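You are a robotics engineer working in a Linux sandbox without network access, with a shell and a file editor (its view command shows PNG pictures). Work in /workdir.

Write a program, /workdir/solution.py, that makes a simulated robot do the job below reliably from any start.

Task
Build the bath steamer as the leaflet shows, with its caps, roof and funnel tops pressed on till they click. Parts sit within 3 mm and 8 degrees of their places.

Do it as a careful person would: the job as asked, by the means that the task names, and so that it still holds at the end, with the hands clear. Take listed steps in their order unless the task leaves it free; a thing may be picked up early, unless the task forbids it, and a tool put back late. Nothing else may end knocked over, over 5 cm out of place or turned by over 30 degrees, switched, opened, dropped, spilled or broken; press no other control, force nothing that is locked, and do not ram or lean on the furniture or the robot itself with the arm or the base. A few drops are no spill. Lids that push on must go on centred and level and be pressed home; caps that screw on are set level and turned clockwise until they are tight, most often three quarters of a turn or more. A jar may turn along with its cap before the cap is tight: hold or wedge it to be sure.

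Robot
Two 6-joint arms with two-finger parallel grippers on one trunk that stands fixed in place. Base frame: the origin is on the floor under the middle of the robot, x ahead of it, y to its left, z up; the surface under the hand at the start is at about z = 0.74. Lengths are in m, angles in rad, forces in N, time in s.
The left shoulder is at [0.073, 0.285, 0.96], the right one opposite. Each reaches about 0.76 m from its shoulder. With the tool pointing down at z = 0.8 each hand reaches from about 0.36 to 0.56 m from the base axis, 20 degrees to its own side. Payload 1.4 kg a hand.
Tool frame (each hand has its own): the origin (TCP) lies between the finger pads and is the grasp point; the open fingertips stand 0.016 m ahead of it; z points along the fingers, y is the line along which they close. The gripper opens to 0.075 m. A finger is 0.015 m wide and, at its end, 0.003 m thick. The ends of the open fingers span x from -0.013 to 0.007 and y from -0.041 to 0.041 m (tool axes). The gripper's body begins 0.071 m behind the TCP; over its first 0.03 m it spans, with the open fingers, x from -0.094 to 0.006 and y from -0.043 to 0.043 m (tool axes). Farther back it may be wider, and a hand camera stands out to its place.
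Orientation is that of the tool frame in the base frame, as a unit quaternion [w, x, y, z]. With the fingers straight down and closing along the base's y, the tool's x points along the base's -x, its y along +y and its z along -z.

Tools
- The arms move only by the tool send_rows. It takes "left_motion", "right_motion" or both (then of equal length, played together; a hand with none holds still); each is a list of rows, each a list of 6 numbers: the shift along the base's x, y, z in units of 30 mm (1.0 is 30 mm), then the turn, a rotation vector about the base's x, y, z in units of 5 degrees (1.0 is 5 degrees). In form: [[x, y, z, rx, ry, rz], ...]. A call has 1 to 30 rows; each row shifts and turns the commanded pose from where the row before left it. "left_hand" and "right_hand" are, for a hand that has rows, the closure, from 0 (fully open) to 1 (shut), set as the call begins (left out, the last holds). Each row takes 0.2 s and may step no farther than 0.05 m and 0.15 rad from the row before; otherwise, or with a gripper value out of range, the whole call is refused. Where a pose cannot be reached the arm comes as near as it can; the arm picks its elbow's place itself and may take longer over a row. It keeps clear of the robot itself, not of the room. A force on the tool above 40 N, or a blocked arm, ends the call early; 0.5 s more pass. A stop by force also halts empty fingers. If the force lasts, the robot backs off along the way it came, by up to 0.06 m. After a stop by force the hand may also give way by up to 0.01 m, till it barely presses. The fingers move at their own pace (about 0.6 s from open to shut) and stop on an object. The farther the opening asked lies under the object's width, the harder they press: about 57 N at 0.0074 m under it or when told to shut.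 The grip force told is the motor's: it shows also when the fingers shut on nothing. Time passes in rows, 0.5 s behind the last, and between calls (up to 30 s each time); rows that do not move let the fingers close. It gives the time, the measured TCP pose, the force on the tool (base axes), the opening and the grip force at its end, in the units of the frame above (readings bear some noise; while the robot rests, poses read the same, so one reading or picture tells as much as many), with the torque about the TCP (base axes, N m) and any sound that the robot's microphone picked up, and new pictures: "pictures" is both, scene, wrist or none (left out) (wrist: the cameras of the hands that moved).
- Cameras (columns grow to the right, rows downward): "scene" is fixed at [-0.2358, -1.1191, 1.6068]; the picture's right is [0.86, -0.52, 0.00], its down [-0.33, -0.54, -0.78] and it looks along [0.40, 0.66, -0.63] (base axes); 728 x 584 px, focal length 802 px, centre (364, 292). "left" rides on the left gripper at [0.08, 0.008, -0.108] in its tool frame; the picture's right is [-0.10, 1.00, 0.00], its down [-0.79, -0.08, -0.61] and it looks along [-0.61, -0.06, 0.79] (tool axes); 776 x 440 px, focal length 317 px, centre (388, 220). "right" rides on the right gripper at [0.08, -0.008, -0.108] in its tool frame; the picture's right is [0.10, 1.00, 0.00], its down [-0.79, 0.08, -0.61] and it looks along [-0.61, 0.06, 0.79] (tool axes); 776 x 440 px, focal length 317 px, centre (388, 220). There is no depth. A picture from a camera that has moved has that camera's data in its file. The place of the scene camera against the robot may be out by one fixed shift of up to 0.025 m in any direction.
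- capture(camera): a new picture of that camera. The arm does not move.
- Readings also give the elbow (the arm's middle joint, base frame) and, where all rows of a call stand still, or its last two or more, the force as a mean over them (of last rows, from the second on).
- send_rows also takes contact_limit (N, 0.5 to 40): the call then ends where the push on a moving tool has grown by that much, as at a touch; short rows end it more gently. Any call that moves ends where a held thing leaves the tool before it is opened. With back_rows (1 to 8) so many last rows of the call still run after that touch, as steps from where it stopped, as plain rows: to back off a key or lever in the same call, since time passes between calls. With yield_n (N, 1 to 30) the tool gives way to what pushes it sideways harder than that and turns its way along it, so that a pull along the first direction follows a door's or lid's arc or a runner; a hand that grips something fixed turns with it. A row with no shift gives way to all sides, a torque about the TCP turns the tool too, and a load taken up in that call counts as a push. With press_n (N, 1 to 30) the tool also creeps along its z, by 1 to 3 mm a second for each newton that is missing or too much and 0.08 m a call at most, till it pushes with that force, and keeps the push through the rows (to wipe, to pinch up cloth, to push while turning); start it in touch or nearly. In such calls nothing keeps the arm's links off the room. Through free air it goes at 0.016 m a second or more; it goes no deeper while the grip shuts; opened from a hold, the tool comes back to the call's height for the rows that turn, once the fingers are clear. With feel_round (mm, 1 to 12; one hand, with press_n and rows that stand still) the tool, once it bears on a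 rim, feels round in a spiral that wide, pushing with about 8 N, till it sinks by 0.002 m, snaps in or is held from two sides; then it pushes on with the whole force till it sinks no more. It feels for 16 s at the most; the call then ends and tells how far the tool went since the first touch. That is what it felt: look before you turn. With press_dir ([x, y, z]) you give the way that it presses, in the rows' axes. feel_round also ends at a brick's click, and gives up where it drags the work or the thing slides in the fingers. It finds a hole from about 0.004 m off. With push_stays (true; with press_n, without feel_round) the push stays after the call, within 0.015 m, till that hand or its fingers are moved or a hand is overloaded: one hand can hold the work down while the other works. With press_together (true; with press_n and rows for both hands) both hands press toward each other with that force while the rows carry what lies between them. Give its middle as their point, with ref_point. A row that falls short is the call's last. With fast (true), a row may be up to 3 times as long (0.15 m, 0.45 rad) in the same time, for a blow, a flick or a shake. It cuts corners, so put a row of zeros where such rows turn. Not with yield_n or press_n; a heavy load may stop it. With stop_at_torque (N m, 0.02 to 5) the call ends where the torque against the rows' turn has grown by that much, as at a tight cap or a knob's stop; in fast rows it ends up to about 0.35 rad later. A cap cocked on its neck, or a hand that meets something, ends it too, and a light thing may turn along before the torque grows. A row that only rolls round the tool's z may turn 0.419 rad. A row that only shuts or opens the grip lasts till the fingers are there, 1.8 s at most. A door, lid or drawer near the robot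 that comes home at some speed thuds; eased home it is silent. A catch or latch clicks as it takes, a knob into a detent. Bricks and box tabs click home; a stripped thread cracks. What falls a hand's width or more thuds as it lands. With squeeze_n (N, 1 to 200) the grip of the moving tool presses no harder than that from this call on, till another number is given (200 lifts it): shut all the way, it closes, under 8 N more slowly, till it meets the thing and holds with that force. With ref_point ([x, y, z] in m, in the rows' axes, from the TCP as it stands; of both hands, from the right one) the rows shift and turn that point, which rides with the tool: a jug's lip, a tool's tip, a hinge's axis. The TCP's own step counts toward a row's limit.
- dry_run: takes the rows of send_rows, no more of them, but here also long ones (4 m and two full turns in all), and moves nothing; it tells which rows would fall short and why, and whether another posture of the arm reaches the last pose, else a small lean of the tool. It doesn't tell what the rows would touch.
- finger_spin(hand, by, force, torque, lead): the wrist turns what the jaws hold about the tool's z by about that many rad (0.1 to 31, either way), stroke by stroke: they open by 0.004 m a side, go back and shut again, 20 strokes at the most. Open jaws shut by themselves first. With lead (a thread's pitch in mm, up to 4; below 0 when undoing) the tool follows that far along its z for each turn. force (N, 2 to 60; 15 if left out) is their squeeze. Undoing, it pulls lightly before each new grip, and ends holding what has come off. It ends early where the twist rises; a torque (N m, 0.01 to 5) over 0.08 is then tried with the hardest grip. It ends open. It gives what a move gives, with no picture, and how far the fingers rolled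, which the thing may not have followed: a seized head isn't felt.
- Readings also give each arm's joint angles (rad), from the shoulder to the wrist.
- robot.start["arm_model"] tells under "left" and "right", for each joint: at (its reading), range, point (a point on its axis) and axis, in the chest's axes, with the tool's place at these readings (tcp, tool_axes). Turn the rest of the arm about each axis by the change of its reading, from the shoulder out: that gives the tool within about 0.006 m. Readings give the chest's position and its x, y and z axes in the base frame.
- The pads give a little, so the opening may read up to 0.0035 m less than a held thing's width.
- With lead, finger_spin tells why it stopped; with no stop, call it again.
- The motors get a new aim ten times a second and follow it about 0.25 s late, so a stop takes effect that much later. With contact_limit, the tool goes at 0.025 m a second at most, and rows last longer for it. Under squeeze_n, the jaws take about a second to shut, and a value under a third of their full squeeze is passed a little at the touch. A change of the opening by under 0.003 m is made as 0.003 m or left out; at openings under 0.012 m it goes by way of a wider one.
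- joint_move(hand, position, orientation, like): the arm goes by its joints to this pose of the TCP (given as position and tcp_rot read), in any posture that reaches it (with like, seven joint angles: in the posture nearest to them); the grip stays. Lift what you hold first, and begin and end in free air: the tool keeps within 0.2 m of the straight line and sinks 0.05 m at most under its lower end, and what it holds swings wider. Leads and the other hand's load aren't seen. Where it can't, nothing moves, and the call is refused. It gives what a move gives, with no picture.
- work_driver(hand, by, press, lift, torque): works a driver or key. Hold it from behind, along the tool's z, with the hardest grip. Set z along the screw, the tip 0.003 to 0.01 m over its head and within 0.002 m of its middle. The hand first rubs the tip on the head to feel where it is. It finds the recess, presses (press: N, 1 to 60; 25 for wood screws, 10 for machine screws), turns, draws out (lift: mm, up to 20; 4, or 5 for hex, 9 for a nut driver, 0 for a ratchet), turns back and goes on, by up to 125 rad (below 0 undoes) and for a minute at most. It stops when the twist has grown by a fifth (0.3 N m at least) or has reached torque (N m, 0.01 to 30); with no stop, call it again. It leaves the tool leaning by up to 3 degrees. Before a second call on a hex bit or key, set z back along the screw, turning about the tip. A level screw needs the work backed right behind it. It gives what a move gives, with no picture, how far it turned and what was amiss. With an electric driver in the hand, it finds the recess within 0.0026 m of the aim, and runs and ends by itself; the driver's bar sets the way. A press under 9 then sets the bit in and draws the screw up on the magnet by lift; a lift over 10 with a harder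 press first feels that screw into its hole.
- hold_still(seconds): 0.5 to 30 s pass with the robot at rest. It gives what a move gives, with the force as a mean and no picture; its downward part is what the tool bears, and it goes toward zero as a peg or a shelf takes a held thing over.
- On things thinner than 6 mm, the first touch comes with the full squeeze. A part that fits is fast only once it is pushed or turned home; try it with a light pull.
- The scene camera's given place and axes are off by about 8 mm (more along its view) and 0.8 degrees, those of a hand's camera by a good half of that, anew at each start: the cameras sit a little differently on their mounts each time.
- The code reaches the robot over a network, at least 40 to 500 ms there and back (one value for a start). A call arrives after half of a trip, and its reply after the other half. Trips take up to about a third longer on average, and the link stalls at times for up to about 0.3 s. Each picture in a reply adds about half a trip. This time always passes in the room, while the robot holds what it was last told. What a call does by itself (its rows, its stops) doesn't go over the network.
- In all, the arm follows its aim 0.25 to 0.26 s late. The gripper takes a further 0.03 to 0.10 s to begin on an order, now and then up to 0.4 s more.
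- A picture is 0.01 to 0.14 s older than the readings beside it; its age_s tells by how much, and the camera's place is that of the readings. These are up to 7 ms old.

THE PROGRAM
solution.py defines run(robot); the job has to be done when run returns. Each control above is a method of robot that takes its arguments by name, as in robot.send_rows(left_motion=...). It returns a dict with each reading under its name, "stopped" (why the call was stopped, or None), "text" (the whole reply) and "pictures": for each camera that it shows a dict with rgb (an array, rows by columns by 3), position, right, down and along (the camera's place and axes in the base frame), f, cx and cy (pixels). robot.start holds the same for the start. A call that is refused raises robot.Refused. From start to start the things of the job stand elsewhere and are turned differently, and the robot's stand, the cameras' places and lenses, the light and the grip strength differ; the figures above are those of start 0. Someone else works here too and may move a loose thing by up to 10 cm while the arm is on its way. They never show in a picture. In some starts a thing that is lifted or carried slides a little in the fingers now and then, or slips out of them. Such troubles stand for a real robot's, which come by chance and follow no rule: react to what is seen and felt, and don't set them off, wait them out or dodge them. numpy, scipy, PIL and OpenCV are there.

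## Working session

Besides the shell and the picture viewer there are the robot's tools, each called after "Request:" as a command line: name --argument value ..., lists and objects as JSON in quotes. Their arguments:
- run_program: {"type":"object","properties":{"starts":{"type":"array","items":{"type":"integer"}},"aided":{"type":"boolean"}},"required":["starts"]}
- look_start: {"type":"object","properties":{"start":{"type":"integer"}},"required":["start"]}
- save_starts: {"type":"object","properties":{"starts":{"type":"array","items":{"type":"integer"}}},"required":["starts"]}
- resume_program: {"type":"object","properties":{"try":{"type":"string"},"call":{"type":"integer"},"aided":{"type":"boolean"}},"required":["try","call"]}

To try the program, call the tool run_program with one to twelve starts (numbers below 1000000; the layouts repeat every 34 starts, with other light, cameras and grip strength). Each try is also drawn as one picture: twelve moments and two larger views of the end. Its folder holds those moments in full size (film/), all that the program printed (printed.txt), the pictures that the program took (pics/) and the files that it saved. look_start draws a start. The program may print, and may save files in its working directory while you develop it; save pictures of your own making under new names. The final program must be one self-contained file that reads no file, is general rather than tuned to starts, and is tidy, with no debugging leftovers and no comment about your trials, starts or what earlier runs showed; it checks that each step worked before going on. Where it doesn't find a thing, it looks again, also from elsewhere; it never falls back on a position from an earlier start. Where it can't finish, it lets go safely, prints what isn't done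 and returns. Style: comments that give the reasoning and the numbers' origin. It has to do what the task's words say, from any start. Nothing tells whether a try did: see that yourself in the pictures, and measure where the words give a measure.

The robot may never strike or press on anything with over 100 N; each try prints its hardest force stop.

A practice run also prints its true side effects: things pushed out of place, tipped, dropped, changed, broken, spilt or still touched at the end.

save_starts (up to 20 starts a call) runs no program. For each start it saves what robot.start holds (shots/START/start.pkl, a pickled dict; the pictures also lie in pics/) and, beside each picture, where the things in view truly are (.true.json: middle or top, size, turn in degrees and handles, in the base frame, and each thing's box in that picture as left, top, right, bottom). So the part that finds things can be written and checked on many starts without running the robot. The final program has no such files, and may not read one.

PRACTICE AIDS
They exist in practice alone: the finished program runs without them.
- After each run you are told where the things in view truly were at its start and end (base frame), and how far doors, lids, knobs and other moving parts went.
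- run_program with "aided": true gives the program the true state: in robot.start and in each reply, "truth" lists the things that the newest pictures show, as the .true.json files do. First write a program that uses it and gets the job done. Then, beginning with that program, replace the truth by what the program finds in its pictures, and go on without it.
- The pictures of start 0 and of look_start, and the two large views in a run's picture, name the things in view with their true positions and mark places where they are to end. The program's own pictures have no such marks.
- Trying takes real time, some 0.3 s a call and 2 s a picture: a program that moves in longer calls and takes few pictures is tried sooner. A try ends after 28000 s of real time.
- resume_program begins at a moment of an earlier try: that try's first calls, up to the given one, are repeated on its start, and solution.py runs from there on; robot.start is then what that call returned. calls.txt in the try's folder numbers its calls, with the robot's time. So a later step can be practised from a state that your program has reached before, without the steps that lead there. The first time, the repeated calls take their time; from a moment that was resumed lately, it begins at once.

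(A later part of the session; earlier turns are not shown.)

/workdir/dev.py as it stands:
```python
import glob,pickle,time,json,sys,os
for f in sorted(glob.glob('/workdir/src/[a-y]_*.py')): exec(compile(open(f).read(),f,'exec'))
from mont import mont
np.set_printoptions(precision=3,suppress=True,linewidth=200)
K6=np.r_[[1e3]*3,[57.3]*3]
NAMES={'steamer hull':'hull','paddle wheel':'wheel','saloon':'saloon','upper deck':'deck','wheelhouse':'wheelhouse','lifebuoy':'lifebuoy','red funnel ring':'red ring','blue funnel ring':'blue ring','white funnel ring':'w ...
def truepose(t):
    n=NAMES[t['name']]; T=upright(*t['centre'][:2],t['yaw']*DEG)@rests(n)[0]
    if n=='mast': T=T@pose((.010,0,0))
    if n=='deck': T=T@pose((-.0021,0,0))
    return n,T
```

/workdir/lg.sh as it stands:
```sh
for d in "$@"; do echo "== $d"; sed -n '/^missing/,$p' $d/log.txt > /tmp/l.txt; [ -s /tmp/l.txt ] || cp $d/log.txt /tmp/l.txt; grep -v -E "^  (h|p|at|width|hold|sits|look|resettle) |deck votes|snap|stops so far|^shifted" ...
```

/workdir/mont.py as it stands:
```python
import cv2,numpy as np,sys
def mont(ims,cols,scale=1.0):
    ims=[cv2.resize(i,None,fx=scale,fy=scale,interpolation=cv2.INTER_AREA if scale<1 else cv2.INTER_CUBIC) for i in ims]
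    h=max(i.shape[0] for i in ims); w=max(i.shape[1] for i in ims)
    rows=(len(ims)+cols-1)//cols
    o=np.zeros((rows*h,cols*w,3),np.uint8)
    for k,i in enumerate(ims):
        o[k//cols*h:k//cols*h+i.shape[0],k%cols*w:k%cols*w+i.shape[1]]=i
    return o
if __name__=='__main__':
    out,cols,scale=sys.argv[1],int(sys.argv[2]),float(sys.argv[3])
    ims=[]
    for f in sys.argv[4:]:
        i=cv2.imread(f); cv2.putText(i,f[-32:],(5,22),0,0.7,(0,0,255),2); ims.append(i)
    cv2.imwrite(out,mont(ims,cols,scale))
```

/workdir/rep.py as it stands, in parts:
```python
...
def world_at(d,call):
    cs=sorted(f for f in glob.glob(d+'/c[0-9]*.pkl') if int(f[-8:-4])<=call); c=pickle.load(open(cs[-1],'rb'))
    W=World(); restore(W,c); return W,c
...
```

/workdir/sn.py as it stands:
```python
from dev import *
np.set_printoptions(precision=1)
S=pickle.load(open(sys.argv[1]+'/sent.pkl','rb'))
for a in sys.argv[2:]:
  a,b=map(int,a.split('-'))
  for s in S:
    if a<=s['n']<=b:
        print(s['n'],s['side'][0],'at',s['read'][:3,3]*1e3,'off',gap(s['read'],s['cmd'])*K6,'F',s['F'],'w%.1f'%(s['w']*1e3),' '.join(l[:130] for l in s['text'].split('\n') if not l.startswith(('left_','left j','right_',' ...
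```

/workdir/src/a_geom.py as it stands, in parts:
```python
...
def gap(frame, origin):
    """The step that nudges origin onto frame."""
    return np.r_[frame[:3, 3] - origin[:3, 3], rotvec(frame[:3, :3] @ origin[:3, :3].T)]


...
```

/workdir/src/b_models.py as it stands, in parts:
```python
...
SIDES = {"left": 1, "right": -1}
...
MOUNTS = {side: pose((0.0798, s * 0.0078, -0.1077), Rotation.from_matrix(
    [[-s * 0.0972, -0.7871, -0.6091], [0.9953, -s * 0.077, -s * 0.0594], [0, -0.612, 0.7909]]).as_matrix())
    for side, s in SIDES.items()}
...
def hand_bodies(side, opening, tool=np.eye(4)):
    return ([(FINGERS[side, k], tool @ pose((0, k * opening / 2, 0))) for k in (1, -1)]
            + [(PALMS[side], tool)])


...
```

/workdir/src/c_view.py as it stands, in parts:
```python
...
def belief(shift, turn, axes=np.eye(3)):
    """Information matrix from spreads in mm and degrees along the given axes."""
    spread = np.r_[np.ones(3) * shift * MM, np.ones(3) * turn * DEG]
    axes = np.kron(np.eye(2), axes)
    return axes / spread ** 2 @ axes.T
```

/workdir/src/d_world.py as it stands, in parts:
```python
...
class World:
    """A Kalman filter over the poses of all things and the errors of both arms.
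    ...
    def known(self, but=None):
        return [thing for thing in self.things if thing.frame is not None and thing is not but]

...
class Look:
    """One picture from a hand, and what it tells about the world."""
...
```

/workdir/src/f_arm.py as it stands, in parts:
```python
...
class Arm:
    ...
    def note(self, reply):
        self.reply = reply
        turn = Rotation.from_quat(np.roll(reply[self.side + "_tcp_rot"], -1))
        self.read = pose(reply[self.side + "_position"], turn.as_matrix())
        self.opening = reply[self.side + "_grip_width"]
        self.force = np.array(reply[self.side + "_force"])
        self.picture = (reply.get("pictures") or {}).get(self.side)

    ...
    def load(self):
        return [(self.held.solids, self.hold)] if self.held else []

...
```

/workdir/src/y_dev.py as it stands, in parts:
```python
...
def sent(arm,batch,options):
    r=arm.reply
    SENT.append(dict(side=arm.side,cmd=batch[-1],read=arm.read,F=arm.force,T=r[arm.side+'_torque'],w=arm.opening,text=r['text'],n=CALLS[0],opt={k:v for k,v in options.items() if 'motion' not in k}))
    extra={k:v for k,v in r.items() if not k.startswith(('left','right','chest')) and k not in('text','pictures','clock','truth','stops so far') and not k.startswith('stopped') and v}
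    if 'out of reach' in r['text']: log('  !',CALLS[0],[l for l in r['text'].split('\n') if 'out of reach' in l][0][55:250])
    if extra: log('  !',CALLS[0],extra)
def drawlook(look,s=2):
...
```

```bash
cd /workdir && python3 sn.py runs/027_start57 180-203;  sed -n '/^red ring right 3.82/,$p' runs/027_start57/log.txt | head -30 | cut -c1-150
```

```text
180 l at [595.2   5.7 863.6] off [-0.1  1.4 -0.7 -0.2 -0.1 -0.3] F [ 1.5  0.  -0.6] w63.0 
181 l at [206.2 307.2 970.2] off [ 2.3  0.5  1.2 -0.6 -0.3 -0.2] F [ 1.1 -0.2  1.4] w63.0 
182 r at [ 471.1 -203.3  892.2] off [-1.4 -1.   0.1 -0.3  0.4 -0.6] F [-2.1 -0.2 -0.6] w38.5 
183 r at [467.  -46.5 851.7] off [ 0.4 -0.6  1.8 -0.5  0.1 -0.6] F [ 0.6 -0.2  1.2] w38.5 
184 r at [464.8 -50.8 798.8] off [-0.  -0.2  1.1 -0.6  0.  -0.6] F [-0.4  0.5  0.9] w38.5 
185 r at [465.  -52.  791.8] off [-0.1 -1.   0.  -0.2  0.  -0.6] F [0.2 0.9 1.6] w38.5 
186 r at [465.4 -51.  785.2] off [ 0.3 -0.8  1.3 -0.2 -0.  -0.4] F [-0.3 -0.2  1.1] w38.5 
187 r at [464.9 -50.9 781.2] off [ 0.  -0.9  0.9 -0.2 -0.  -0.4] F [ 0.9 -0.1  0.3] w38.5 
188 r at [464.3 -51.1 778. ] off [-0.6 -1.3  0.8 -0.2 -0.  -0.4] F [ 0.5 -0.6  1. ] w38.5 
189 r at [465.1 -50.6 777.7] off [ 0.2 -0.8  0.5 -0.3  0.  -0.3] F [-1.7 -0.6  0.4] w0.0 
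190 r at [464.8 -49.9 777.6] off [-0.1 -0.1  0.4 -0.3  0.  -0.3] F [ 1.5 -0.3 -0.9] w37.9 
191 r at [464.9 -50.2 805.7] off [-0.1  0.  -1.1 -0.2 -0.1 -0.3] F [ 1.9  1.1 -0.9] w37.9 
192 r at [471.4 -50.1 847.2] off [ 0.3  0.4  1.  -0.1 -0.3 -0.4] F [-0.1  0.1  0.3] w37.9 
194 r at [470.4 -50.7 875.2] off [-0.8  0.3 -1.8 -0.2 -0.1 -0.3] F [-0.5  0.  -0.5] w37.9 
195 r at [469.5  32.2 845.7] off [-1.5 -0.2  1.4 -0.1  0.5  0.2] F [ 0.7 -0.3  1.1] w37.9 
196 r at [466.6  36.1 794.7] off [-1.3  0.1  1.3  0.   0.4 -0.1] F [-1.4 -2.6  0.5] w37.9 
197 r at [466.3  36.1 788.9] off [-0.7 -0.2  1.4  0.   0.4 -0.2] F [-0.1 -0.4  1.6] w37.9 
198 r at [467.3  36.8 780.5] off [-0.2  0.1  1.7 -0.   0.3 -0.2] F [-0.1  0.5  1.5] w37.9 
199 r at [467.   36.6 776.9] off [-0.3  0.   1.5  0.1  0.4 -0.1] F [ 0.3  1.1 -0.4] w37.9 
200 r at [466.6  36.6 773.4] off [-0.8  0.   1.1  0.   0.4 -0.2] F [0.1 0.7 1. ] w37.9 
201 r at [466.6  36.6 773.2] off [-0.8  0.   0.9  0.   0.4 -0.2] F [-0.1 -0.4 -0.7] w0.0 
202 r at [466.6  36.5 773.2] off [-0.8 -0.1  0.9  0.   0.4 -0.2] F [-0.5 -0.2  0.4] w37.9 
203 r at [466.9  34.9 800.3] off [-0.7 -1.1 -1.7 -0.   0.4 -0.3] F [-0.6 -0.1 -1.1] w37.9 
red ring right 3.82 True call 180 [40, 40]
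  at [-0.7 -0.4  0.  -0.2 -0.1 -0.4] [ 0.5 -0.6  1. ]
  width 0.00 24.60 [-1.7 -0.6  0.4]
TROUBLE 190 the fingers missed the red ring
  look 191 red ring:0.00
red ring right 3.86 True call 191 [40, 40]
lost red ring
found red ring 0.84 [490.8   9.1 740. ] 1.00
  look 192 red ring:0.00
TROUBLE 193 the red ring isn't where it was
red ring right 3.86 True call 194 [40, 40]
  look 195 wheel:0.46
  look 196 wheel:0.28 mast:0.26
  at [-0.3 -0.1 -0.2  0.   0.4 -0.2] [0.1 0.7 1. ]
  width 0.00 24.60 [-0.1 -0.4 -0.7]
TROUBLE 202 the fingers missed the red ring
  look 203 wheel:0.30 mast:0.25 red ring:0.00
red ring right 3.87 True call 203 [40, 40]
  at [-0.2  0.1 -1.1  0.4  0.5  0. ] [-3.9 -0.1  1.7]
  width 0.00 24.60 [ 1.1  0.5 -0.4]
TROUBLE 211 the fingers missed the red ring
  look 212 red ring:0.00
red ring right 3.87 True call 212 [40, 40]
lost red ring
  look 214 saloon:0.00 red ring:0.00 red ring:0.00
  look 215 saloon:0.00 red ring:0.00
TROUBLE 215 the red ring isn't where it was
found red ring 0.78 [ 501.6 -549.7  740. ] 1.00
red ring right 3.87 True call 217 [40, 40]
  at [-0.3 -0.2 -0.5 -0.1  0.4  0.2] [-2.5  1.4  0.5]
```

```bash
cd /workdir && python3 sn.py runs/027_start66 40-56;  sed -n '/^missing/,$p' runs/027_start66/log.txt | head -60 | cut -c1-150
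```

```text
40 l at [450.7 -63.  807.5] off [ 0.8  1.3  1.8  0.3 -0.4 -0.1] F [-2.7  3.  -0.3] w43.0 
41 l at [450.5 -63.6 807.2] off [ 0.6  0.7  1.5 -0.  -0.1 -0.1] F [-1.9  2.4 -0.5] w49.0 
42 l at [451.2 -63.6 843.1] off [ 1.   0.2 -0.8  0.2  0.  -0.2] F [-0.1  0.4 -0.3] w49.0 
43 l at [222.1 297.2 970.8] off [ 3.6 -2.7  2.2 -0.2 -0.  -0.6] F [ 1.7 -0.3  0.8] w49.0 
44 r at [ 334.2 -319.3  831.7] off [-0.3 -0.5  1.4  0.   0.  -0.1] F [-0.3  0.7 -0.2] w36.0 
45 r at [ 334.6 -319.6  782.8] off [ 0.6 -0.7  2.5 -0.  -0.1 -0.1] F [0.  0.1 1.1] w36.0 
46 r at [ 334.3 -321.3  776.8] off [ 0.7 -1.7  2.5 -0.   0.  -0. ] F [-0.8  0.6  0.6] w36.0 
47 r at [ 333.8 -319.7  765.1] off [ 0.7 -1.   1.8 -0.1 -0.2  0.2] F [-0.7 -1.   0.6] w36.0 
48 r at [ 333.7 -319.9  761.9] off [ 0.7 -1.3  1.7 -0.1  0.   0.2] F [ 0.4 -0.1  1.6] w36.0 
49 r at [ 333.2 -318.6  758.3] off [ 0.3 -0.2  1.1 -0.2 -0.   0.5] F [-0.4  0.1  1.2] w36.0 
50 r at [ 333.2 -318.3  758.1] off [ 0.3  0.1  0.9 -0.1  0.   0.3] F [-0.3 -0.2  0.5] w0.0 
51 r at [ 333.3 -318.5  758.1] off [ 0.4 -0.1  0.9 -0.1  0.   0.3] F [0.4 0.3 0.7] w36.0 
52 r at [ 332.3 -319.   785. ] off [-0.6 -0.6 -1.6 -0.2 -0.   0.1] F [ 0.5 -0.1 -1.6] w36.0 
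53 r at [525.9   0.2 830.8] off [-1.5 -0.5 -4.  -0.5  0.3  0.1] F [ 3.9  2.3 -0.1] w36.0 
54 r at [527.7  -0.6 789.2] off [-0.6 -1.4  2.8 -0.2 -0.1  0. ] F [0.7 1.  1. ] w36.0 
55 r at [527.8  -0.8 781.9] off [-0.2 -0.8  3.2 -0.5 -0.3  0. ] F [-0.4  0.1  0.5] w36.0 
56 r at [528.2  -0.2 769. ] off [ 0.2 -0.8  1.7 -0.5 -0.2  0. ] F [-2.  -1.3  0.8] w36.0 
missing []
wheel left 1.68 True call 20 [4, 18]
deck votes 233.37
deck votes 247.26
  at [-0.2 -0.7  0.7  0.1  0.2  0.3] [0.5 0.7 0.4]
  width 43.00 44.20 [ 0.8 -0.6  0.2]
  hold 0.77 [-0.2 -0.   0.  -0.2  3.8 -0.1]
deck votes 291.30
  hold 0.79 [-0.1 -0.   0.  -0.1  1.4 -0. ]
deck votes 342.32
  look 30 funnel top:0.53
  h 16.70 [0.4 0.8 0.1] [ 0.5 -0.4 -0.8]
  h 14.20 [0.1 0.2 0. ] [-0.2  0.1 -0.4]
  h 11.70 [ 0.   0.2 -0.1] [ 1.2 -0.5  0.9]
  h 8.70 [-0.2  0.9 -0.6] [ 1.2 -1.5  0.5]
  h -3.00 [ 0.3 -0.3  1.4] [-0.5  0.   3.2]
  hold 0.64 [-0.2 -0.   0.2  0.1  0.2  0. ]
deck votes 387.50
deck votes 436.48
  look 42 white ring:0.00
  sits [ 1.2 -0.8 -0.5  3.9 -0.  -0.1] 0
cap right 0.32 True call 42 [8, 8]
deck votes 472.02
deck votes 510.51
  at [-0.4  1.  -0.5 -0.2 -0.   0.5] [-0.4  0.1  1.2]
  width 0.00 22.60 [-0.3 -0.2  0.5]
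TROUBLE 51 the fingers missed the cap
deck votes 551.53
  look 52 sailor:0.00
cap right 1.12 True call 52 [22, 22]
  at [ 0.3  1.1  0.6 -0.5 -0.3  0.1] [0.6 0.5 0.1]
  width 21.70 22.60 [-0.2  0.7  2.3]
  hold 0.93 [-0.9  0.1 -0.4 -0.  -0.2 -0. ]
  hold 0.91 [ 0.1  0.  -0.2 -0.  -0.1 -0. ]
  h 7.00 [ 0.1 -0.2  0.5] [-2.3 -1.6 -0.6]
  h 4.50 [0.3 0.2 1.4] [-1.5 -0.9  1.3]
  h 2.00 [ 0.9 -0.5  1.8] [-0.5  0.8  2.1]
  h 0.00 [0.4 0.4 2. ] [0.  0.1 1.1]
  p -2.00 [0.6 0.5 1.8] [-3.5 -1.3  4.3] [0.1 0.1 0.2]
  p -4.00 [1.2 0.4 3.6] [1.1 0.2 8. ] [0.1 0.1 0.2]
  p -6.00 [1.9 1.8 4.6] [-3.  -3.1  8.5] [ 0.1 -0.4  0.2]
  p -8.00 [2.9 2.6 5.5] [-0.5 -0.5 10. ] [ 0.3 -0.8  0.1]
  p -10.00 [3.8 1.9 7.2] [-2.2 -1.3  9. ] [ 0.2 -0.6 -0.1]
  ! 75 {'heard': 'snap'}
  p -12.00 [2.6 2.  8.4] [-2.1 -1.1  9.8] [ 0.2 -0.7 -0. ]
shifted hull [-6.2  3.5  0.4  0.1 -0.  -3.7]
  sits [ 3.9 -0.5 -0.1 -0.   0.  -3.5] 0
cap right 1.01 True call 78 [22, 22]
deck votes 576.61
lost sailor
  look 79 sailor:0.01
deck votes 593.93
glimpse sailor 0.84 [ 301.2 -349.9  749.7] 0.00
  look 80 cap:0.00
deck votes 613.07
lost cap
glimpse sailor 0.86 [ 301.2 -349.9  749.7] 0.00
  look 81 cap:0.00
TROUBLE 81 the cap isn't where it was
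deck votes 641.86
```

```bash
cd /workdir && cat rep.py t29.py dev.py; ls runs/027_start41 | head -20; ls runs/027_start41/pics | head; cat > t31.py <<'E'
from dev import *
import glob
np.set_printoptions(precision=1,suppress=True)
for d in sorted(glob.glob('runs/02[3-7]_*')):
    cs=sorted(glob.glob(d+'/c0*.pkl'))
    if not cs: continue
    c=pickle.load(open(cs[0],'rb'))
    print(d[5:],*[gap(c['arms'][s][0],MOUNTS[s])*K6 for s in SIDES])
E
python3 t31.py
```

```text
from dev import *
from PIL import Image
def world_at(d,call):
    cs=sorted(f for f in glob.glob(d+'/c[0-9]*.pkl') if int(f[-8:-4])<=call); c=pickle.load(open(cs[-1],'rb'))
    W=World(); restore(W,c); return W,c
def pic_calls(d):
    out={}; n=0
    for l in open(d+'/calls.txt'):
        pass
    S=pickle.load(open(d+'/sent.pkl','rb'))
    js=[(f,json.load(open(f))) for f in sorted(glob.glob(d+'/pics/*.json')) if 'true' not in f and 'scene' not in f]
    k=0
    for s in S:
        if s['opt'].get('pictures')=='wrist':
            p=(s['read']@MOUNTS[s['side']])[:3,3]
            for j in range(k,len(js)):
                if s['side'] in js[j][0] and norm(np.array(js[j][1]['position'])-p)<1e-3:
                    out[s['n']]=(js[j][0],js[j][1],s); k=j+1; break
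    return out
def look_at(W,c,P,call):
    f,j,s=P[call]; pic=dict(j); pic['rgb']=np.array(Image.open(f[:-5]+'.png').convert('RGB'))
    return Look(W,s['side'],pic,c['arms'][s['side']][0],s['w'])
def thing(W,k,i=0): return [t for t in W.things if t.kind==k][i]
# replay the survey of runs
from rep import *
import dev; dev.log=lambda *a:None
for d in sys.argv[1:]:
    t0=time.time(); P=pic_calls(d); cs=sorted(int(f[-8:-4]) for f in glob.glob(d+'/c[0-9]*.pkl')); W0,c=world_at(d,cs[0]); W=World()
    job=Job.__new__(Job); job.world=W; job.arms={}
    first={}
    for least in (.65,.5):
        W.start_over()
        for n in sorted(P):
            if n<=cs[0]:
                job.take_in(look_at(W,c,P,n),False,least)
                for t in W.known(): first.setdefault(t,(least,n))
    diff=[(t,(t.frame[:2,3]*1e3).round()) for t in W.known() if min([norm(u.frame[:3,3]-t.frame[:3,3]) for u in W0.known() if u.kind==t.kind]+[1])>.008]
    print(d,'%.0fs'%(time.time()-t0),'missing',job.missing(),'differ',diff,'late',[(t,v) for t,v in first.items() if v[0]<.6],flush=True)
import glob,pickle,time,json,sys,os
for f in sorted(glob.glob('/workdir/src/[a-y]_*.py')): exec(compile(open(f).read(),f,'exec'))
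from mont import mont
np.set_printoptions(precision=3,suppress=True,linewidth=200)
K6=np.r_[[1e3]*3,[57.3]*3]
NAMES={'steamer hull':'hull','paddle wheel':'wheel','saloon':'saloon','upper deck':'deck','wheelhouse':'wheelhouse','lifebuoy':'lifebuoy','red funnel ring':'red ring','blue funnel ring':'blue ring','white funnel ring':'white ring','toy captain':'captain','toy sailor':'sailor','mast':'mast','bearing cap':'cap','wheelhouse roof':'roof','funnel top':'funnel top'}
def truepose(t):
    n=NAMES[t['name']]; T=upright(*t['centre'][:2],t['yaw']*DEG)@rests(n)[0]
    if n=='mast': T=T@pose((.010,0,0))
    if n=='deck': T=T@pose((-.0021,0,0))
    return n,T
c0020.pkl
c0027.pkl
c0034.pkl
c0060.pkl
c0067.pkl
c0078.pkl
c0090.pkl
c0097.pkl
c0104.pkl
c0111.pkl
c0118.pkl
c0125.pkl
c0132.pkl
c0143.pkl
c0155.pkl
c0167.pkl
c0174.pkl
c0181.pkl
c0188.pkl
calls.txt
000_left.json
000_left.png
000_right.json
000_right.png
000_scene.json
000_scene.png
001_right.json
001_right.png
002_left.json
002_left.png
023_start10 [-6.4 -3.3  4.4  0.3  0.2 -0.4] [ 5.9  0.3 -8.8 -0.   0.2 -0.1]
023_start11 [-2.8 -2.3 -4.6 -0.  -0.1 -0.1] [ 5.7  1.6 -5.4  0.3 -0.2 -0.3]
023_start12 [ 2.7 -0.2 -2.8 -0.1  0.1 -0.1] [-4.1  1.2  7.8  0.3 -0.1 -0.1]
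023_start13 [ 1.8  1.9  1.1 -0.1  0.1  0.2] [-7.2  3.1  7.4  0.1  0.1 -0.1]
023_start14 [-1.3  2.9  1.7  0.2 -0.1  0.1] [-3.2  2.7  2.1  0.5  0.2 -0. ]
023_start15 [0.4 6.7 4.3 0.1 0.3 0. ] [-1.7 -2.3  0.5 -0.2  0.3  0.3]
023_start16 [-3.4 -2.3 -2.8 -0.   0.2 -0.1] [  3.9   1.8 -10.4  -0.2   0.1   0. ]
023_start17 [-0.7  2.   2.7 -0.2 -0.2 -0.2] [-0.7 -2.5 -9.5 -0.3  0.1  0. ]
023_start21 [-3.7  1.3  9.7 -0.4 -0.1 -0.4] [ 3.4  3.6  3.5  0.1 -0.1 -0.2]
023_start38 [-2.  -1.2  0.4 -0.1 -0.1 -0.2] [-1.5  3.   1.4  0.3  0.1 -0.3]
023_start39 [-5.1 -3.5  3.3 -0.2 -0.  -0.8] [ 1.9  4.4  0.3  0.1  0.  -0.1]
023_start9 [-3.2  3.7 -0.4 -0.2  0.2  0.3] [ 2.6  3.8 -3.8  0.1  0.3  0.1]
024_start14 [-1.3  2.9  1.7  0.2 -0.1  0.1] [-3.2  2.7  2.1  0.5  0.2 -0. ]
024_start18 [ 0.8 -0.4 -6.1  0.1 -0.  -0.2] [ 0.7  1.5  2.2  0.5  0.2 -0. ]
024_start19 [ 3.8  3.7 -8.4  0.1  0.4 -0.2] [-4.  -0.5  3.2  0.   0.4  0.3]
024_start20 [ 0.9  4.1 -3.7 -0.1  0.1 -0.1] [-2.   5.9 -3.2 -0.1  0.   0.2]
024_start21 [-3.7  1.3  9.7 -0.4 -0.1 -0.4] [ 3.4  3.6  3.5  0.1 -0.1 -0.2]
024_start22 [ 5.3  1.3 -9.4 -0.5  0.1  0.3] [-3.4 -5.6 -1.8  0.3 -0.3 -0.1]
024_start24 [ 3.6 -0.9 -0.   0.2 -0.4  0.3] [ 3.4  4.8 -7.2 -0.2 -0.1  0.3]
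024_start25 [ 3.7 -0.7 -4.  -0.4  0.4  0. ] [-2.5 -2.1  3.2  0.9  0.2  0.1]
024_start27 [-0.3  1.   2.3 -0.3 -0.2 -0.1] [-1.3  5.2 -1.7  0.3 -0.1 -0.2]
024_start28 [-2.4 -0.3  0.8 -0.2 -0.   0.1] [-6.1  2.7  8.8  0.  -0.1 -0.1]
024_start30 [ 0.6  3.7  4.5 -0.2  0.1 -0. ] [ 0.5  2.9 -0.2  0.3 -0.1  0. ]
024_start31 [ 3.8  0.1 -4.9 -0.4  0.4 -0.3] [ 2.9 -3.7 -6.1  0.   0.7  0.3]
025_start19 [ 3.8  3.7 -8.4  0.1  0.4 -0.2] [-4.  -0.5  3.2  0.   0.4  0.3]
026_start32 [-0.2 -0.7  0.8 -0.1 -0.2 -0.3] [-6.6  4.8 -0.8  0.5 -0.3  0.2]
026_start34 [-5.1 -4.2  5.9  0.1 -0.5  0.2] [-2.7  3.5  2.  -0.3  0.1 -0.1]
026_start35 [ 0.9 -4.2  1.2  0.2 -0.3  0.2] [ 0.9  0.  -3.   0.3 -0.1  0.5]
026_start36 [-2.7  3.4  4.7 -0.   0.6  0. ] [ 0.1  3.  -1.4  0.1  0.4 -0.1]
026_start37 [ 8.3 -2.  -6.9 -0.1  0.2 -0.2] [2.1 0.6 1.5 0.6 0.4 0.5]
026_start40 [-3.   1.4  0.8 -0.3  0.3  0.1] [-6.9 -2.7  3.9  0.1  0.1  0.6]
027_start41 [0. 0. 0. 0. 0. 0.] [0.2 1.9 0.7 0.3 0.1 0.6]
027_start42 [-2.  -0.6  4.   0.1  0.1 -0.2] [ 6.1 -0.2 -2.3  0.   0.  -0.3]
027_start57 [-1.5  0.5  2.2 -0.3  0.3  0.4] [-4.2  0.5  2.8  0.1 -0.2  0.7]
027_start60 [ 0.8  1.8  2.2  0.3  0.2 -0.1] [-3.2 -1.2 -1.   0.3 -0.4  0.4]
027_start63 [ 0.2  3.9  1.3 -0.3  0.2  0. ] [-2.1  2.8  4.6  0.1  0.1  0.1]
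027_start66 [-1.7  1.6  0.4 -0.1 -0.3 -0.3] [-2.2 -2.7 -6.1  0.4  0.1 -0.1]
027_start67 [ 2.1 -3.4 -7.6 -0.1  0.1 -0.1] [-2.9 -1.7 -2.3  0.1 -0.   0.3]
027_start68 [ 4.2  1.2 -9.8  0.2  0.3 -0.3] [ 0.4 -2.6 -0.4  0.3  0.4  0. ]
027_start69 [-4.8  3.3  1.5 -0.3  0.3  0.2] [ 2.4  2.2 -4.2 -0.3 -0.1  0.1]
027_start70 [ 2.5  0.   2.8 -0.4  0.3 -0.4] [ 5.   3.8 -6.3  0.2 -0.1 -0. ]
027_start71 [ 0.3 -0.7 -1.8 -0.   0.2  0. ] [-2.5  0.9  2.6  0.5  0.   0.1]
027_start72 [-1.4  0.8 -0.5 -0.  -0.   0.5] [ 4.2 -1.4 -4.  -0.2  0.2  0.2]
```

```bash
cd /workdir && cat > t32.py <<'E'
# mount fit replay: t32.py run:side ...
from rep import *
import dev
def load(d,name):
    j=json.load(open(d+'/pics/'+name+'.json')); j['rgb']=np.array(Image.open(d+'/pics/'+name+'.png').convert('RGB')); return j
def shots_of(d,side):
    S=pickle.load(open(d+'/sent.pkl','rb'))
    w=[s['w'] for s in S if s['side']==side and s['opt'].get('pictures')=='wrist'][0]
    return [(load(d,'000_'+side),0.0749),(load(d,('001_' if side=='right' else '002_')+side),w)]
if __name__=='__main__':
    ims=[]
    for a in sys.argv[1:]:
        d,side=a.split(':'); d='runs/'+d; W=World()
        frame,prior,span=np.eye(4),belief(4,.3),30
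        row=[]
        for pic,op in shots_of(d,side):
            L=Look(W,side,pic,MOUNTS[side],op); v=L.view; v.frame=MOUNTS[side]
            fit=v.fit(hand_bodies(side,op),frame,[],prior,span,(14,10,6,4,3,2)[0 if span else 3:])
            frame,prior,span=fit.frame,prior+fit.info,0
            print(a,op,fit.share,fit.support,gap(fit.frame,np.eye(4))*K6,v.table)
            note(L,W.hull,fit,1); row.append(drawlook(L,1))
        ims.append(np.hstack(row))
    cv2.imwrite('o.png',np.vstack(ims))
E
python3 t32.py 027_start41:left 027_start57:right 027_start57:left
```

```text
027_start41:left 0.0749 0.0 0 [0. 0. 0. 0. 0. 0.] [ 0.018 -0.147  4.937]
027_start41:left 0.0294 0.0 0 [0. 0. 0. 0. 0. 0.] [ 0.016 -0.145  4.999]
027_start57:right 0.0749 0.32814524798885963 7.627362204980976 [ 4.46   1.607 -1.076 -0.103  0.091  0.254] [-0.016 -0.149  5.006]
027_start57:right 0.03 0.18917240366603022 -27.374416294490537 [ 4.969  0.451 -2.79  -0.208  0.224 -0.736] [-0.018 -0.147  4.995]
027_start57:left 0.0749 0.6487785209323388 96.61165029825786 [ 0.952 -0.485 -2.794  0.325 -0.264 -0.283] [ 0.004 -0.15   5.075]
027_start57:left 0.03 0.5663512315703219 65.7887541978695 [ 0.995 -0.527 -2.744  0.326 -0.294 -0.333] [ 0.001 -0.144  5.103]
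```

View /workdir/o.png

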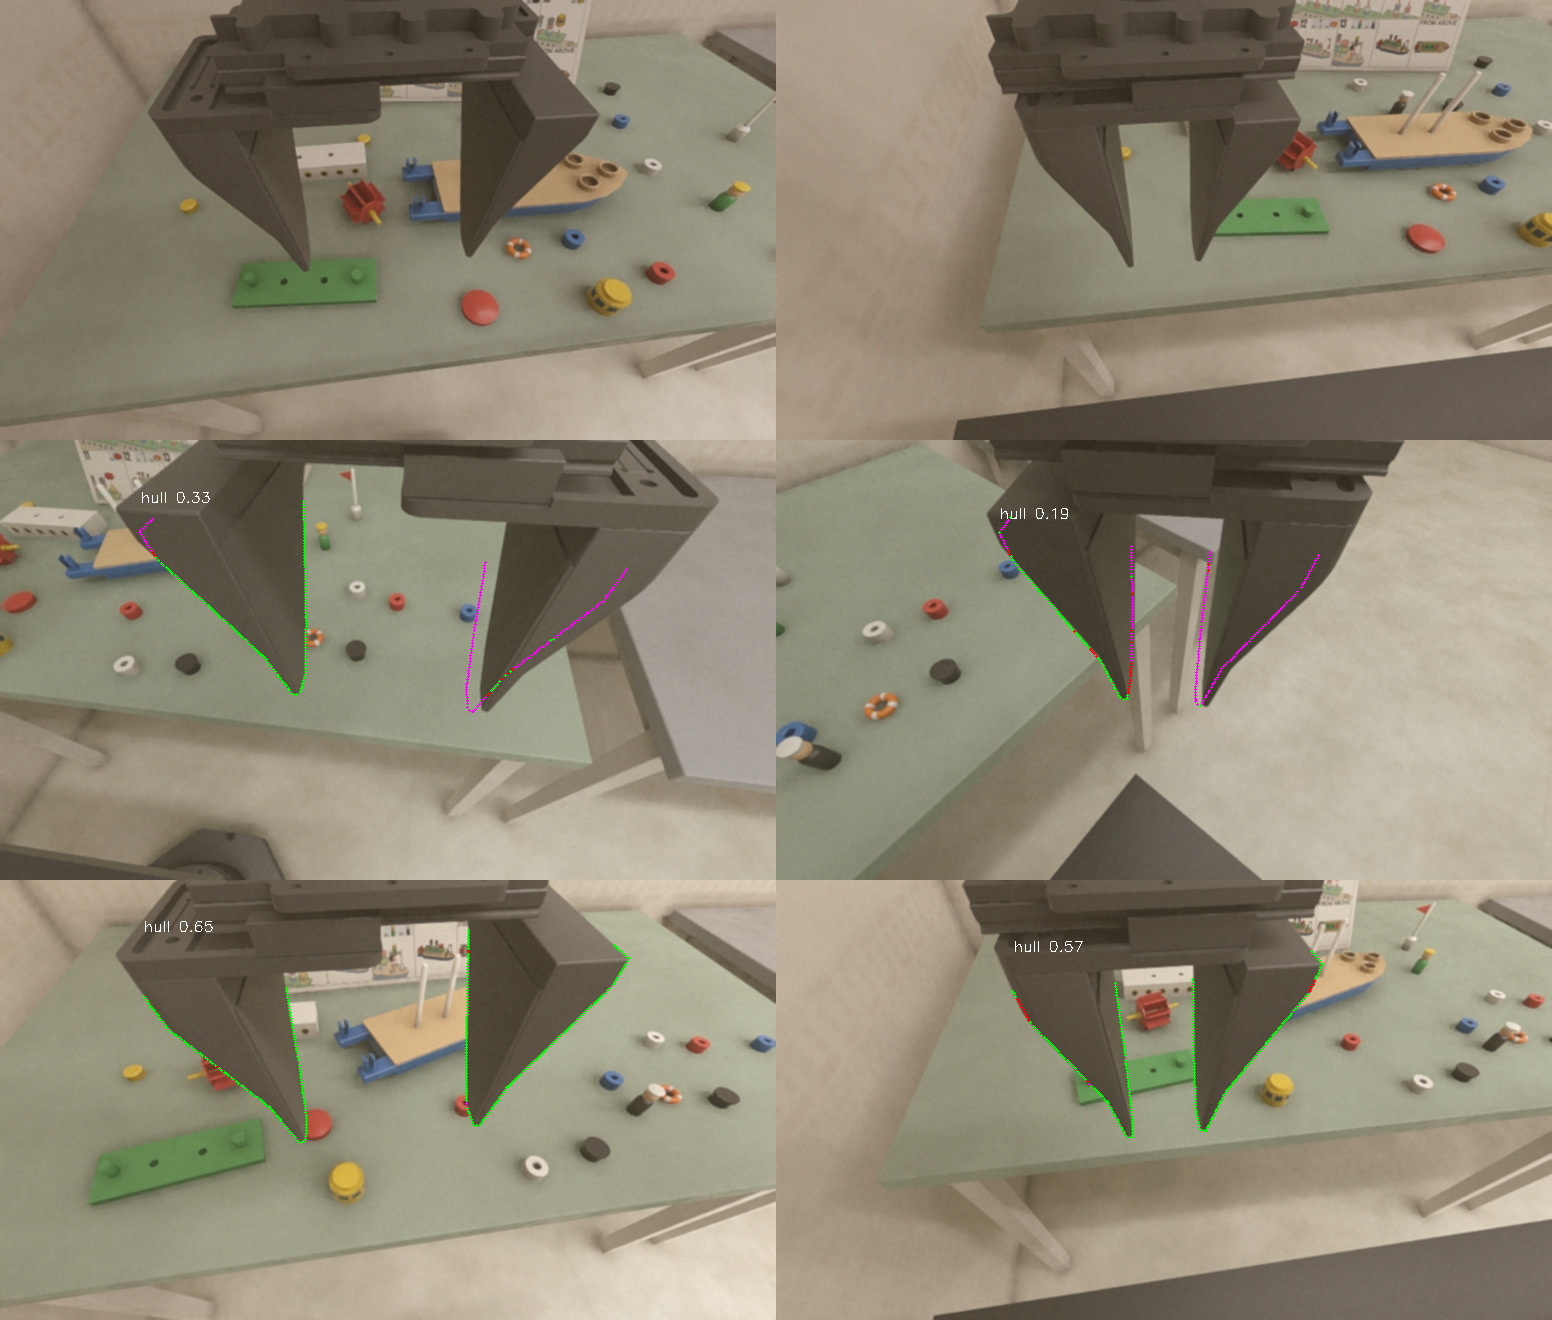

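```bash
cd /workdir && d=runs/027_start66; python3 mont.py o.png 2 0.5 $d/l0044.jpg $d/l0045.jpg $d/l0052.jpg $d/l0053.jpg; python3 - <<'E'
from rep import *
for n in (20,42,52):
    W,c=world_at('runs/027_start66',n)
    print([(t,(t.frame[:3,3]*1e3).round()) for t in W.known() if t.kind in('cap','sailor','wheelhouse')])
E
grep -n "found cap\|found sailor\|^lost" $d/log.txt | head
```

```text
[(wheelhouse, array([ 555., -127.,  740.])), (sailor, array([ 313., -333.,  740.])), (cap, array([ 327., -320.,  740.])), (cap, array([524.,  -7., 740.]))]
[(wheelhouse, array([ 555., -128.,  740.])), (sailor, array([ 313., -333.,  740.])), (cap, array([ 327., -320.,  740.])), (cap, array([524.,  -7., 740.]))]
[(wheelhouse, array([ 555., -128.,  740.])), (sailor, array([ 313., -334.,  740.])), (cap, array([ 327., -320.,  740.])), (cap, array([524.,  -7., 740.]))]
12:found cap 0.77 [ 326.9 -321.9  740. ] 1.00
15:found captain 0.89 [ 378.  -473.5  740. ] 1.00
21:found cap 0.92 [524.7 -10.  740. ] 1.00
40:found sailor 0.88 [ 308.8 -337.3  740. ] 1.00
97:lost sailor
103:lost cap
109:found sailor 0.86 [ 301.1 -350.3  749.7] 0.00
115:found cap 0.92 [596.7   5.4 740. ] 1.00
```

View /workdir/o.png

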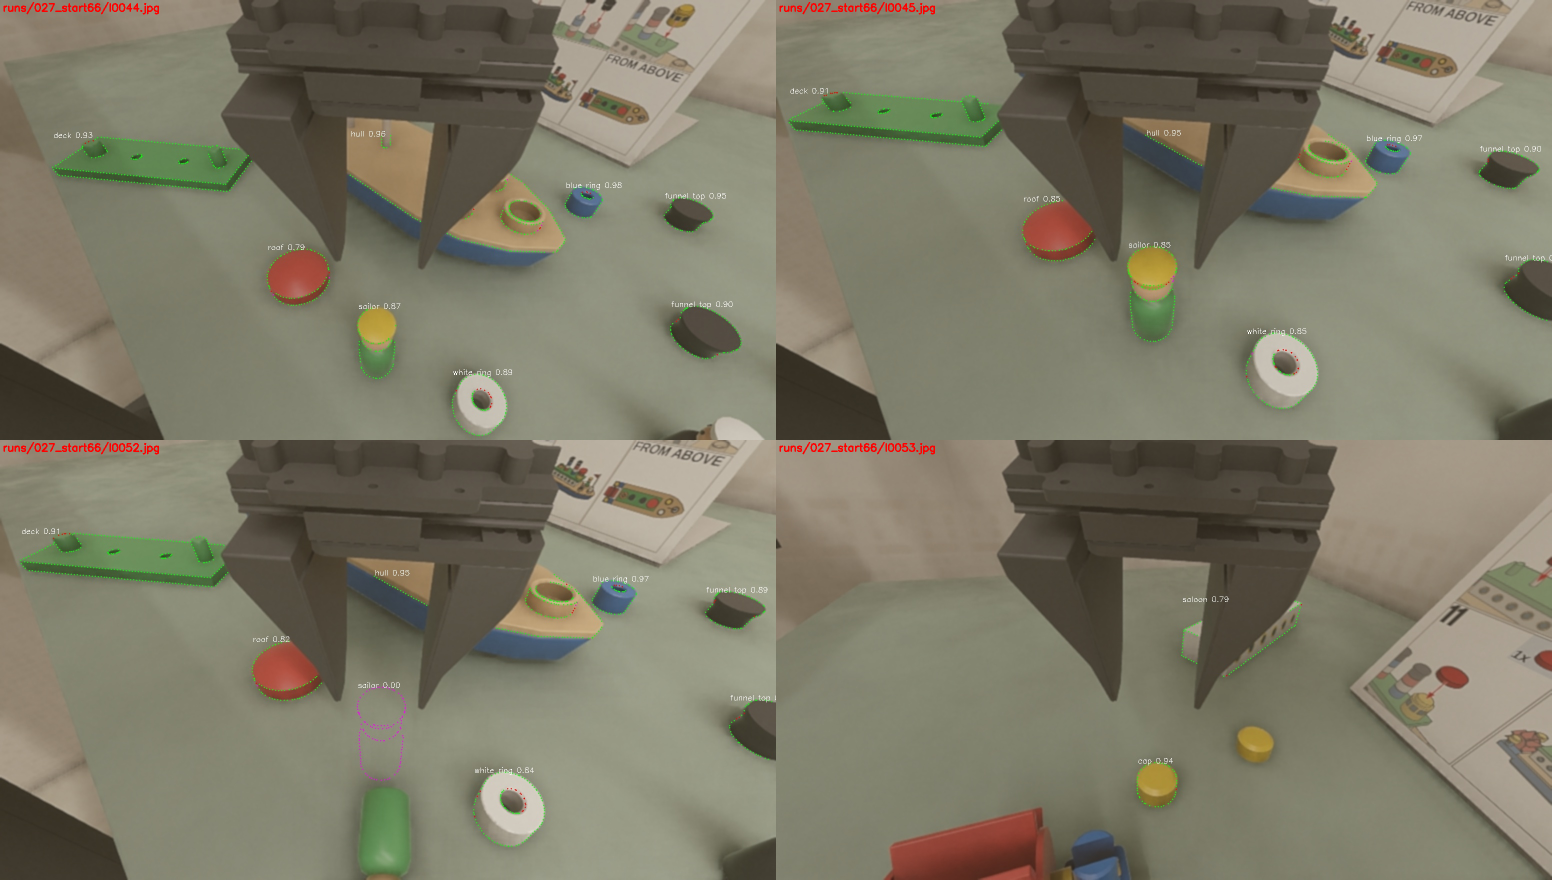

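```bash
cd /workdir && d=runs/027_start66; python3 sn.py $d 484-495; sed -n '/^sailor right 11.88/,$p' $d/log.txt | head -12 | cut -c1-150; ls $d/l048*.jpg $d/l049*.jpg; python3 mont.py o.png 2 0.5 $d/l0486.jpg $d/l0494.jpg $d/l0495.jpg $d/l0496.jpg; N=12 ./lg.sh runs/027_start{42,60,63,67,68,69,70,71,72} | grep -v "^  slid\|^  press\|^inspect\|^missing\|^real"
```

```text
484 r at [431.  -99.7 920. ] off [ 0.9  0.1 -1.1 -0.2  0.   0.1] F [1.1 0.  0.6] w74.5 
485 r at [ 265.1 -388.3  834.6] off [-1.8 -0.3 -1.2 -0.2  0.3 -0.1] F [-0.2 -0.2  1. ] w32.9 
486 r at [ 264.3 -390.2  783.7] off [-1.  -0.3 -1.4 -0.2  0.4 -0.3] F [-0.8  1.3  0.4] w32.9 
487 r at [ 265.1 -390.7  778.1] off [ 0.2  0.2 -0.5 -0.4  0.3 -0.1] F [-0.5  0.6  1. ] w32.9 
488 r at [ 264.8 -390.7  762.8] off [-0.   0.6 -1.  -0.4  0.3 -0.3] F [-0.4 -0.7  1.8] w32.9 
489 r at [ 264.6 -390.7  759.5] off [-0.3  0.8 -1.7 -0.3  0.4 -0.2] F [-0.8  0.2  0.7] w32.9 
490 r at [ 264.3 -390.6  757.3] off [-0.8  1.3 -1.4 -0.2  0.4 -0.2] F [0.5 0.2 0.3] w32.9 
491 r at [ 265.  -391.2  756.9] off [-0.1  0.7 -1.8 -0.2  0.4 -0.2] F [-0.5  0.7  0.6] w17.5 
492 r at [ 264.3 -390.1  781.3] off [-1.   1.4 -2.1 -0.1  0.5 -0.2] F [ 0.5 -0.4 -1.6] w17.5 
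493 r at [ 265.  -386.4  865.2] off [-148.7  259.4   47.7   70.   -54.7   -8.9] F [ 0.4 -0.4 -0.7] w0.0 stopped in row 5 (right hand): the held thing left the tool; the commanded pose is now the measured one
494 r at [ 263.5 -385.8  893.9] off [-1.7  0.1 -1.4  0.2  0.1 -0.2] F [ 0.2 -0.3 -0.9] w0.0 heard: thud
495 r at [ 278.9 -342.3  920.2] off [ 1.1  1.1 -0.1  0.3 -0.2  0.4] F [ 0.5 -0.4 -0.3] w74.5 
sailor right 11.88 False call 484 [48, -42]
  look 485 blue ring:0.00 white ring:0.00
  at [-0.6  0.7 -0.2 -0.2  0.4 -0.1] [0.5 0.2 0.3]
  width 17.50 18.80 [-0.5  0.7  0.6]
TROUBLE 493 the sailor slipped out of the fingers
  ! 494 {'heard': 'thud'}
  look 513 saloon:0.42
  look 516 saloon:0.27 wheel:0.55
TROUBLE 518 the sailor can't be found
  look 544 saloon:0.34 wheel:0.54
TROUBLE 544 the sailor can't be found
  look 545 saloon:0.33
runs/027_start66/l0481.jpg
runs/027_start66/l0482.jpg
runs/027_start66/l0483.jpg
runs/027_start66/l0484.jpg
runs/027_start66/l0485.jpg
runs/027_start66/l0486.jpg
runs/027_start66/l0494.jpg
runs/027_start66/l0495.jpg
runs/027_start66/l0496.jpg
runs/027_start66/l0497.jpg
runs/027_start66/l0498.jpg
== runs/027_start42
saloon left 3.25 True call 97 [34, 34]
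  JAM 118
deck left 3.55 False call 138 [8, 8]
funnel top right 1.10 True call 350 [22, 22]
lost funnel top
glimpse funnel top 0.92 [ 555.7 -444.4  740. ] 1.00
TROUBLE 353 the funnel top isn't where it was
found funnel top 0.93 [ 555.7 -442.9  740. ] 1.00
funnel top right 1.10 True call 354 [22, 22]
TURNED 24.00
mast right 2.47 True call 432 [34, 34]
== runs/027_start60
wheel left 3.50 False call 20 [25, 12]
cap left 3.41 True call 59 [40, 40]
cap left 1.81 False call 91 [8, 8]
cap right 0.29 True call 108 [8, 8]
saloon left 6.06 False call 133 [-26, -26]
saloon right 0.95 True call 153 [22, 22]
deck left 2.71 False call 182 [8, 8]
roof right 3.11 True call 455 [34, 34]
TOW mast 13.50 4.85 [50, 50]
== runs/027_start63
wheel left 8.98 False call 20 [40, 40]
cap left 6.02 True call 63 [40, 40]
lost cap
glimpse cap 0.88 [581.6 286.1 740. ] 1.00
TROUBLE 67 the cap isn't where it was
found cap 0.95 [583.6 288.2 740. ] 1.00
cap left 1.45 True call 100 [28, 28]
saloon left 9.61 False call 124 [45, 45]
saloon right 2.92 True call 142 [28, 28]
poor route 145 0.00 10
deck right 4.04 False call 168 [8, 8]
== runs/027_start67
wheel left 3.52 True call 20 [13, 48]
cap left 5.06 False call 46 [34, 34]
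cap right 7.60 True call 93 [40, 40]
saloon left 4.75 False call 125 [22, 22]
white ring right 4.06 True call 275 [41, 40]
lost white ring
found white ring 0.78 [ 677.6 -438.2  740. ] 1.00
lost white ring
TROUBLE 278 the white ring isn't where it was
found white ring 0.77 [ 684.9 -441.3  740. ] 1.00
blue ring right 1.76 True call 306 [22, 22]
== runs/027_start68
saloon right 1.48 True call 112 [28, 28]
deck left 2.18 False call 135 [8, 8]
red ring right 1.03 True call 178 [8, 8]
glimpse captain 0.61 [ 186.  -564.1  740. ] 1.00
found captain 0.72 [ 185.7 -563.7  740. ] 1.00
white ring right 1.09 True call 258 [8, 8]
lost white ring
TROUBLE 263 the white ring isn't where it was
found white ring 0.87 [460.3 -67.5 740. ] 1.00
mast right 1.02 True call 434 [8, 8]
== runs/027_start69
wheel left 2.41 True call 20 [-24, 6]
lost hull
TROUBLE 30 the hull isn't where it was
found hull 0.65 [424.6 -19.2 740. ] 1.00
mast right 0.65 True call 428 [15, 15]
lifebuoy right 3.49 True call 454 [22, 22]
sailor right 1.49 True call 480 [0, 0]
== runs/027_start70
wheel right 1.53 True call 20 [6, 6]
cap left 2.15 False call 43 [8, 8]
cap right 0.64 True call 63 [15, 15]
cap left 6.29 False call 88 [50, 50]
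mast right 1.02 True call 438 [8, 8]
TURNED 356.00
lifebuoy right 2.56 True call 465 [8, 8]
sailor right 2.15 True call 492 [-16, -16]
== runs/027_start71
cap left 1.45 True call 75 [28, 28]
saloon left 5.10 False call 102 [34, 34]
mast right 0.69 True call 437 [15, 15]
lifebuoy right 2.78 True call 467 [14, 15]
sailor right 1.97 True call 493 [0, 0]
captain right 3.06 True call 518 [34, 34]
== runs/027_start72
saloon right 1.48 True call 87 [28, 28]
TROUBLE 97 the saloon slipped out of the fingers
found saloon 0.74 [536.4 -72.4 740. ] 1.00
roof right 0.45 True call 372 [8, 8]
  ! 381 {'heard': 'thud'}
TROUBLE 381 the roof slipped out of the fingers
found roof 0.72 [ 382.9 -257.5  754. ] -1.00
roof right 10.50 False call 382 [50, -40]
TROUBLE 392 the right hand doesn't get to its aim
roof right 10.48 False call 393 [-41, 48]
mast right 2.34 True call 458 [-16, -16]
```

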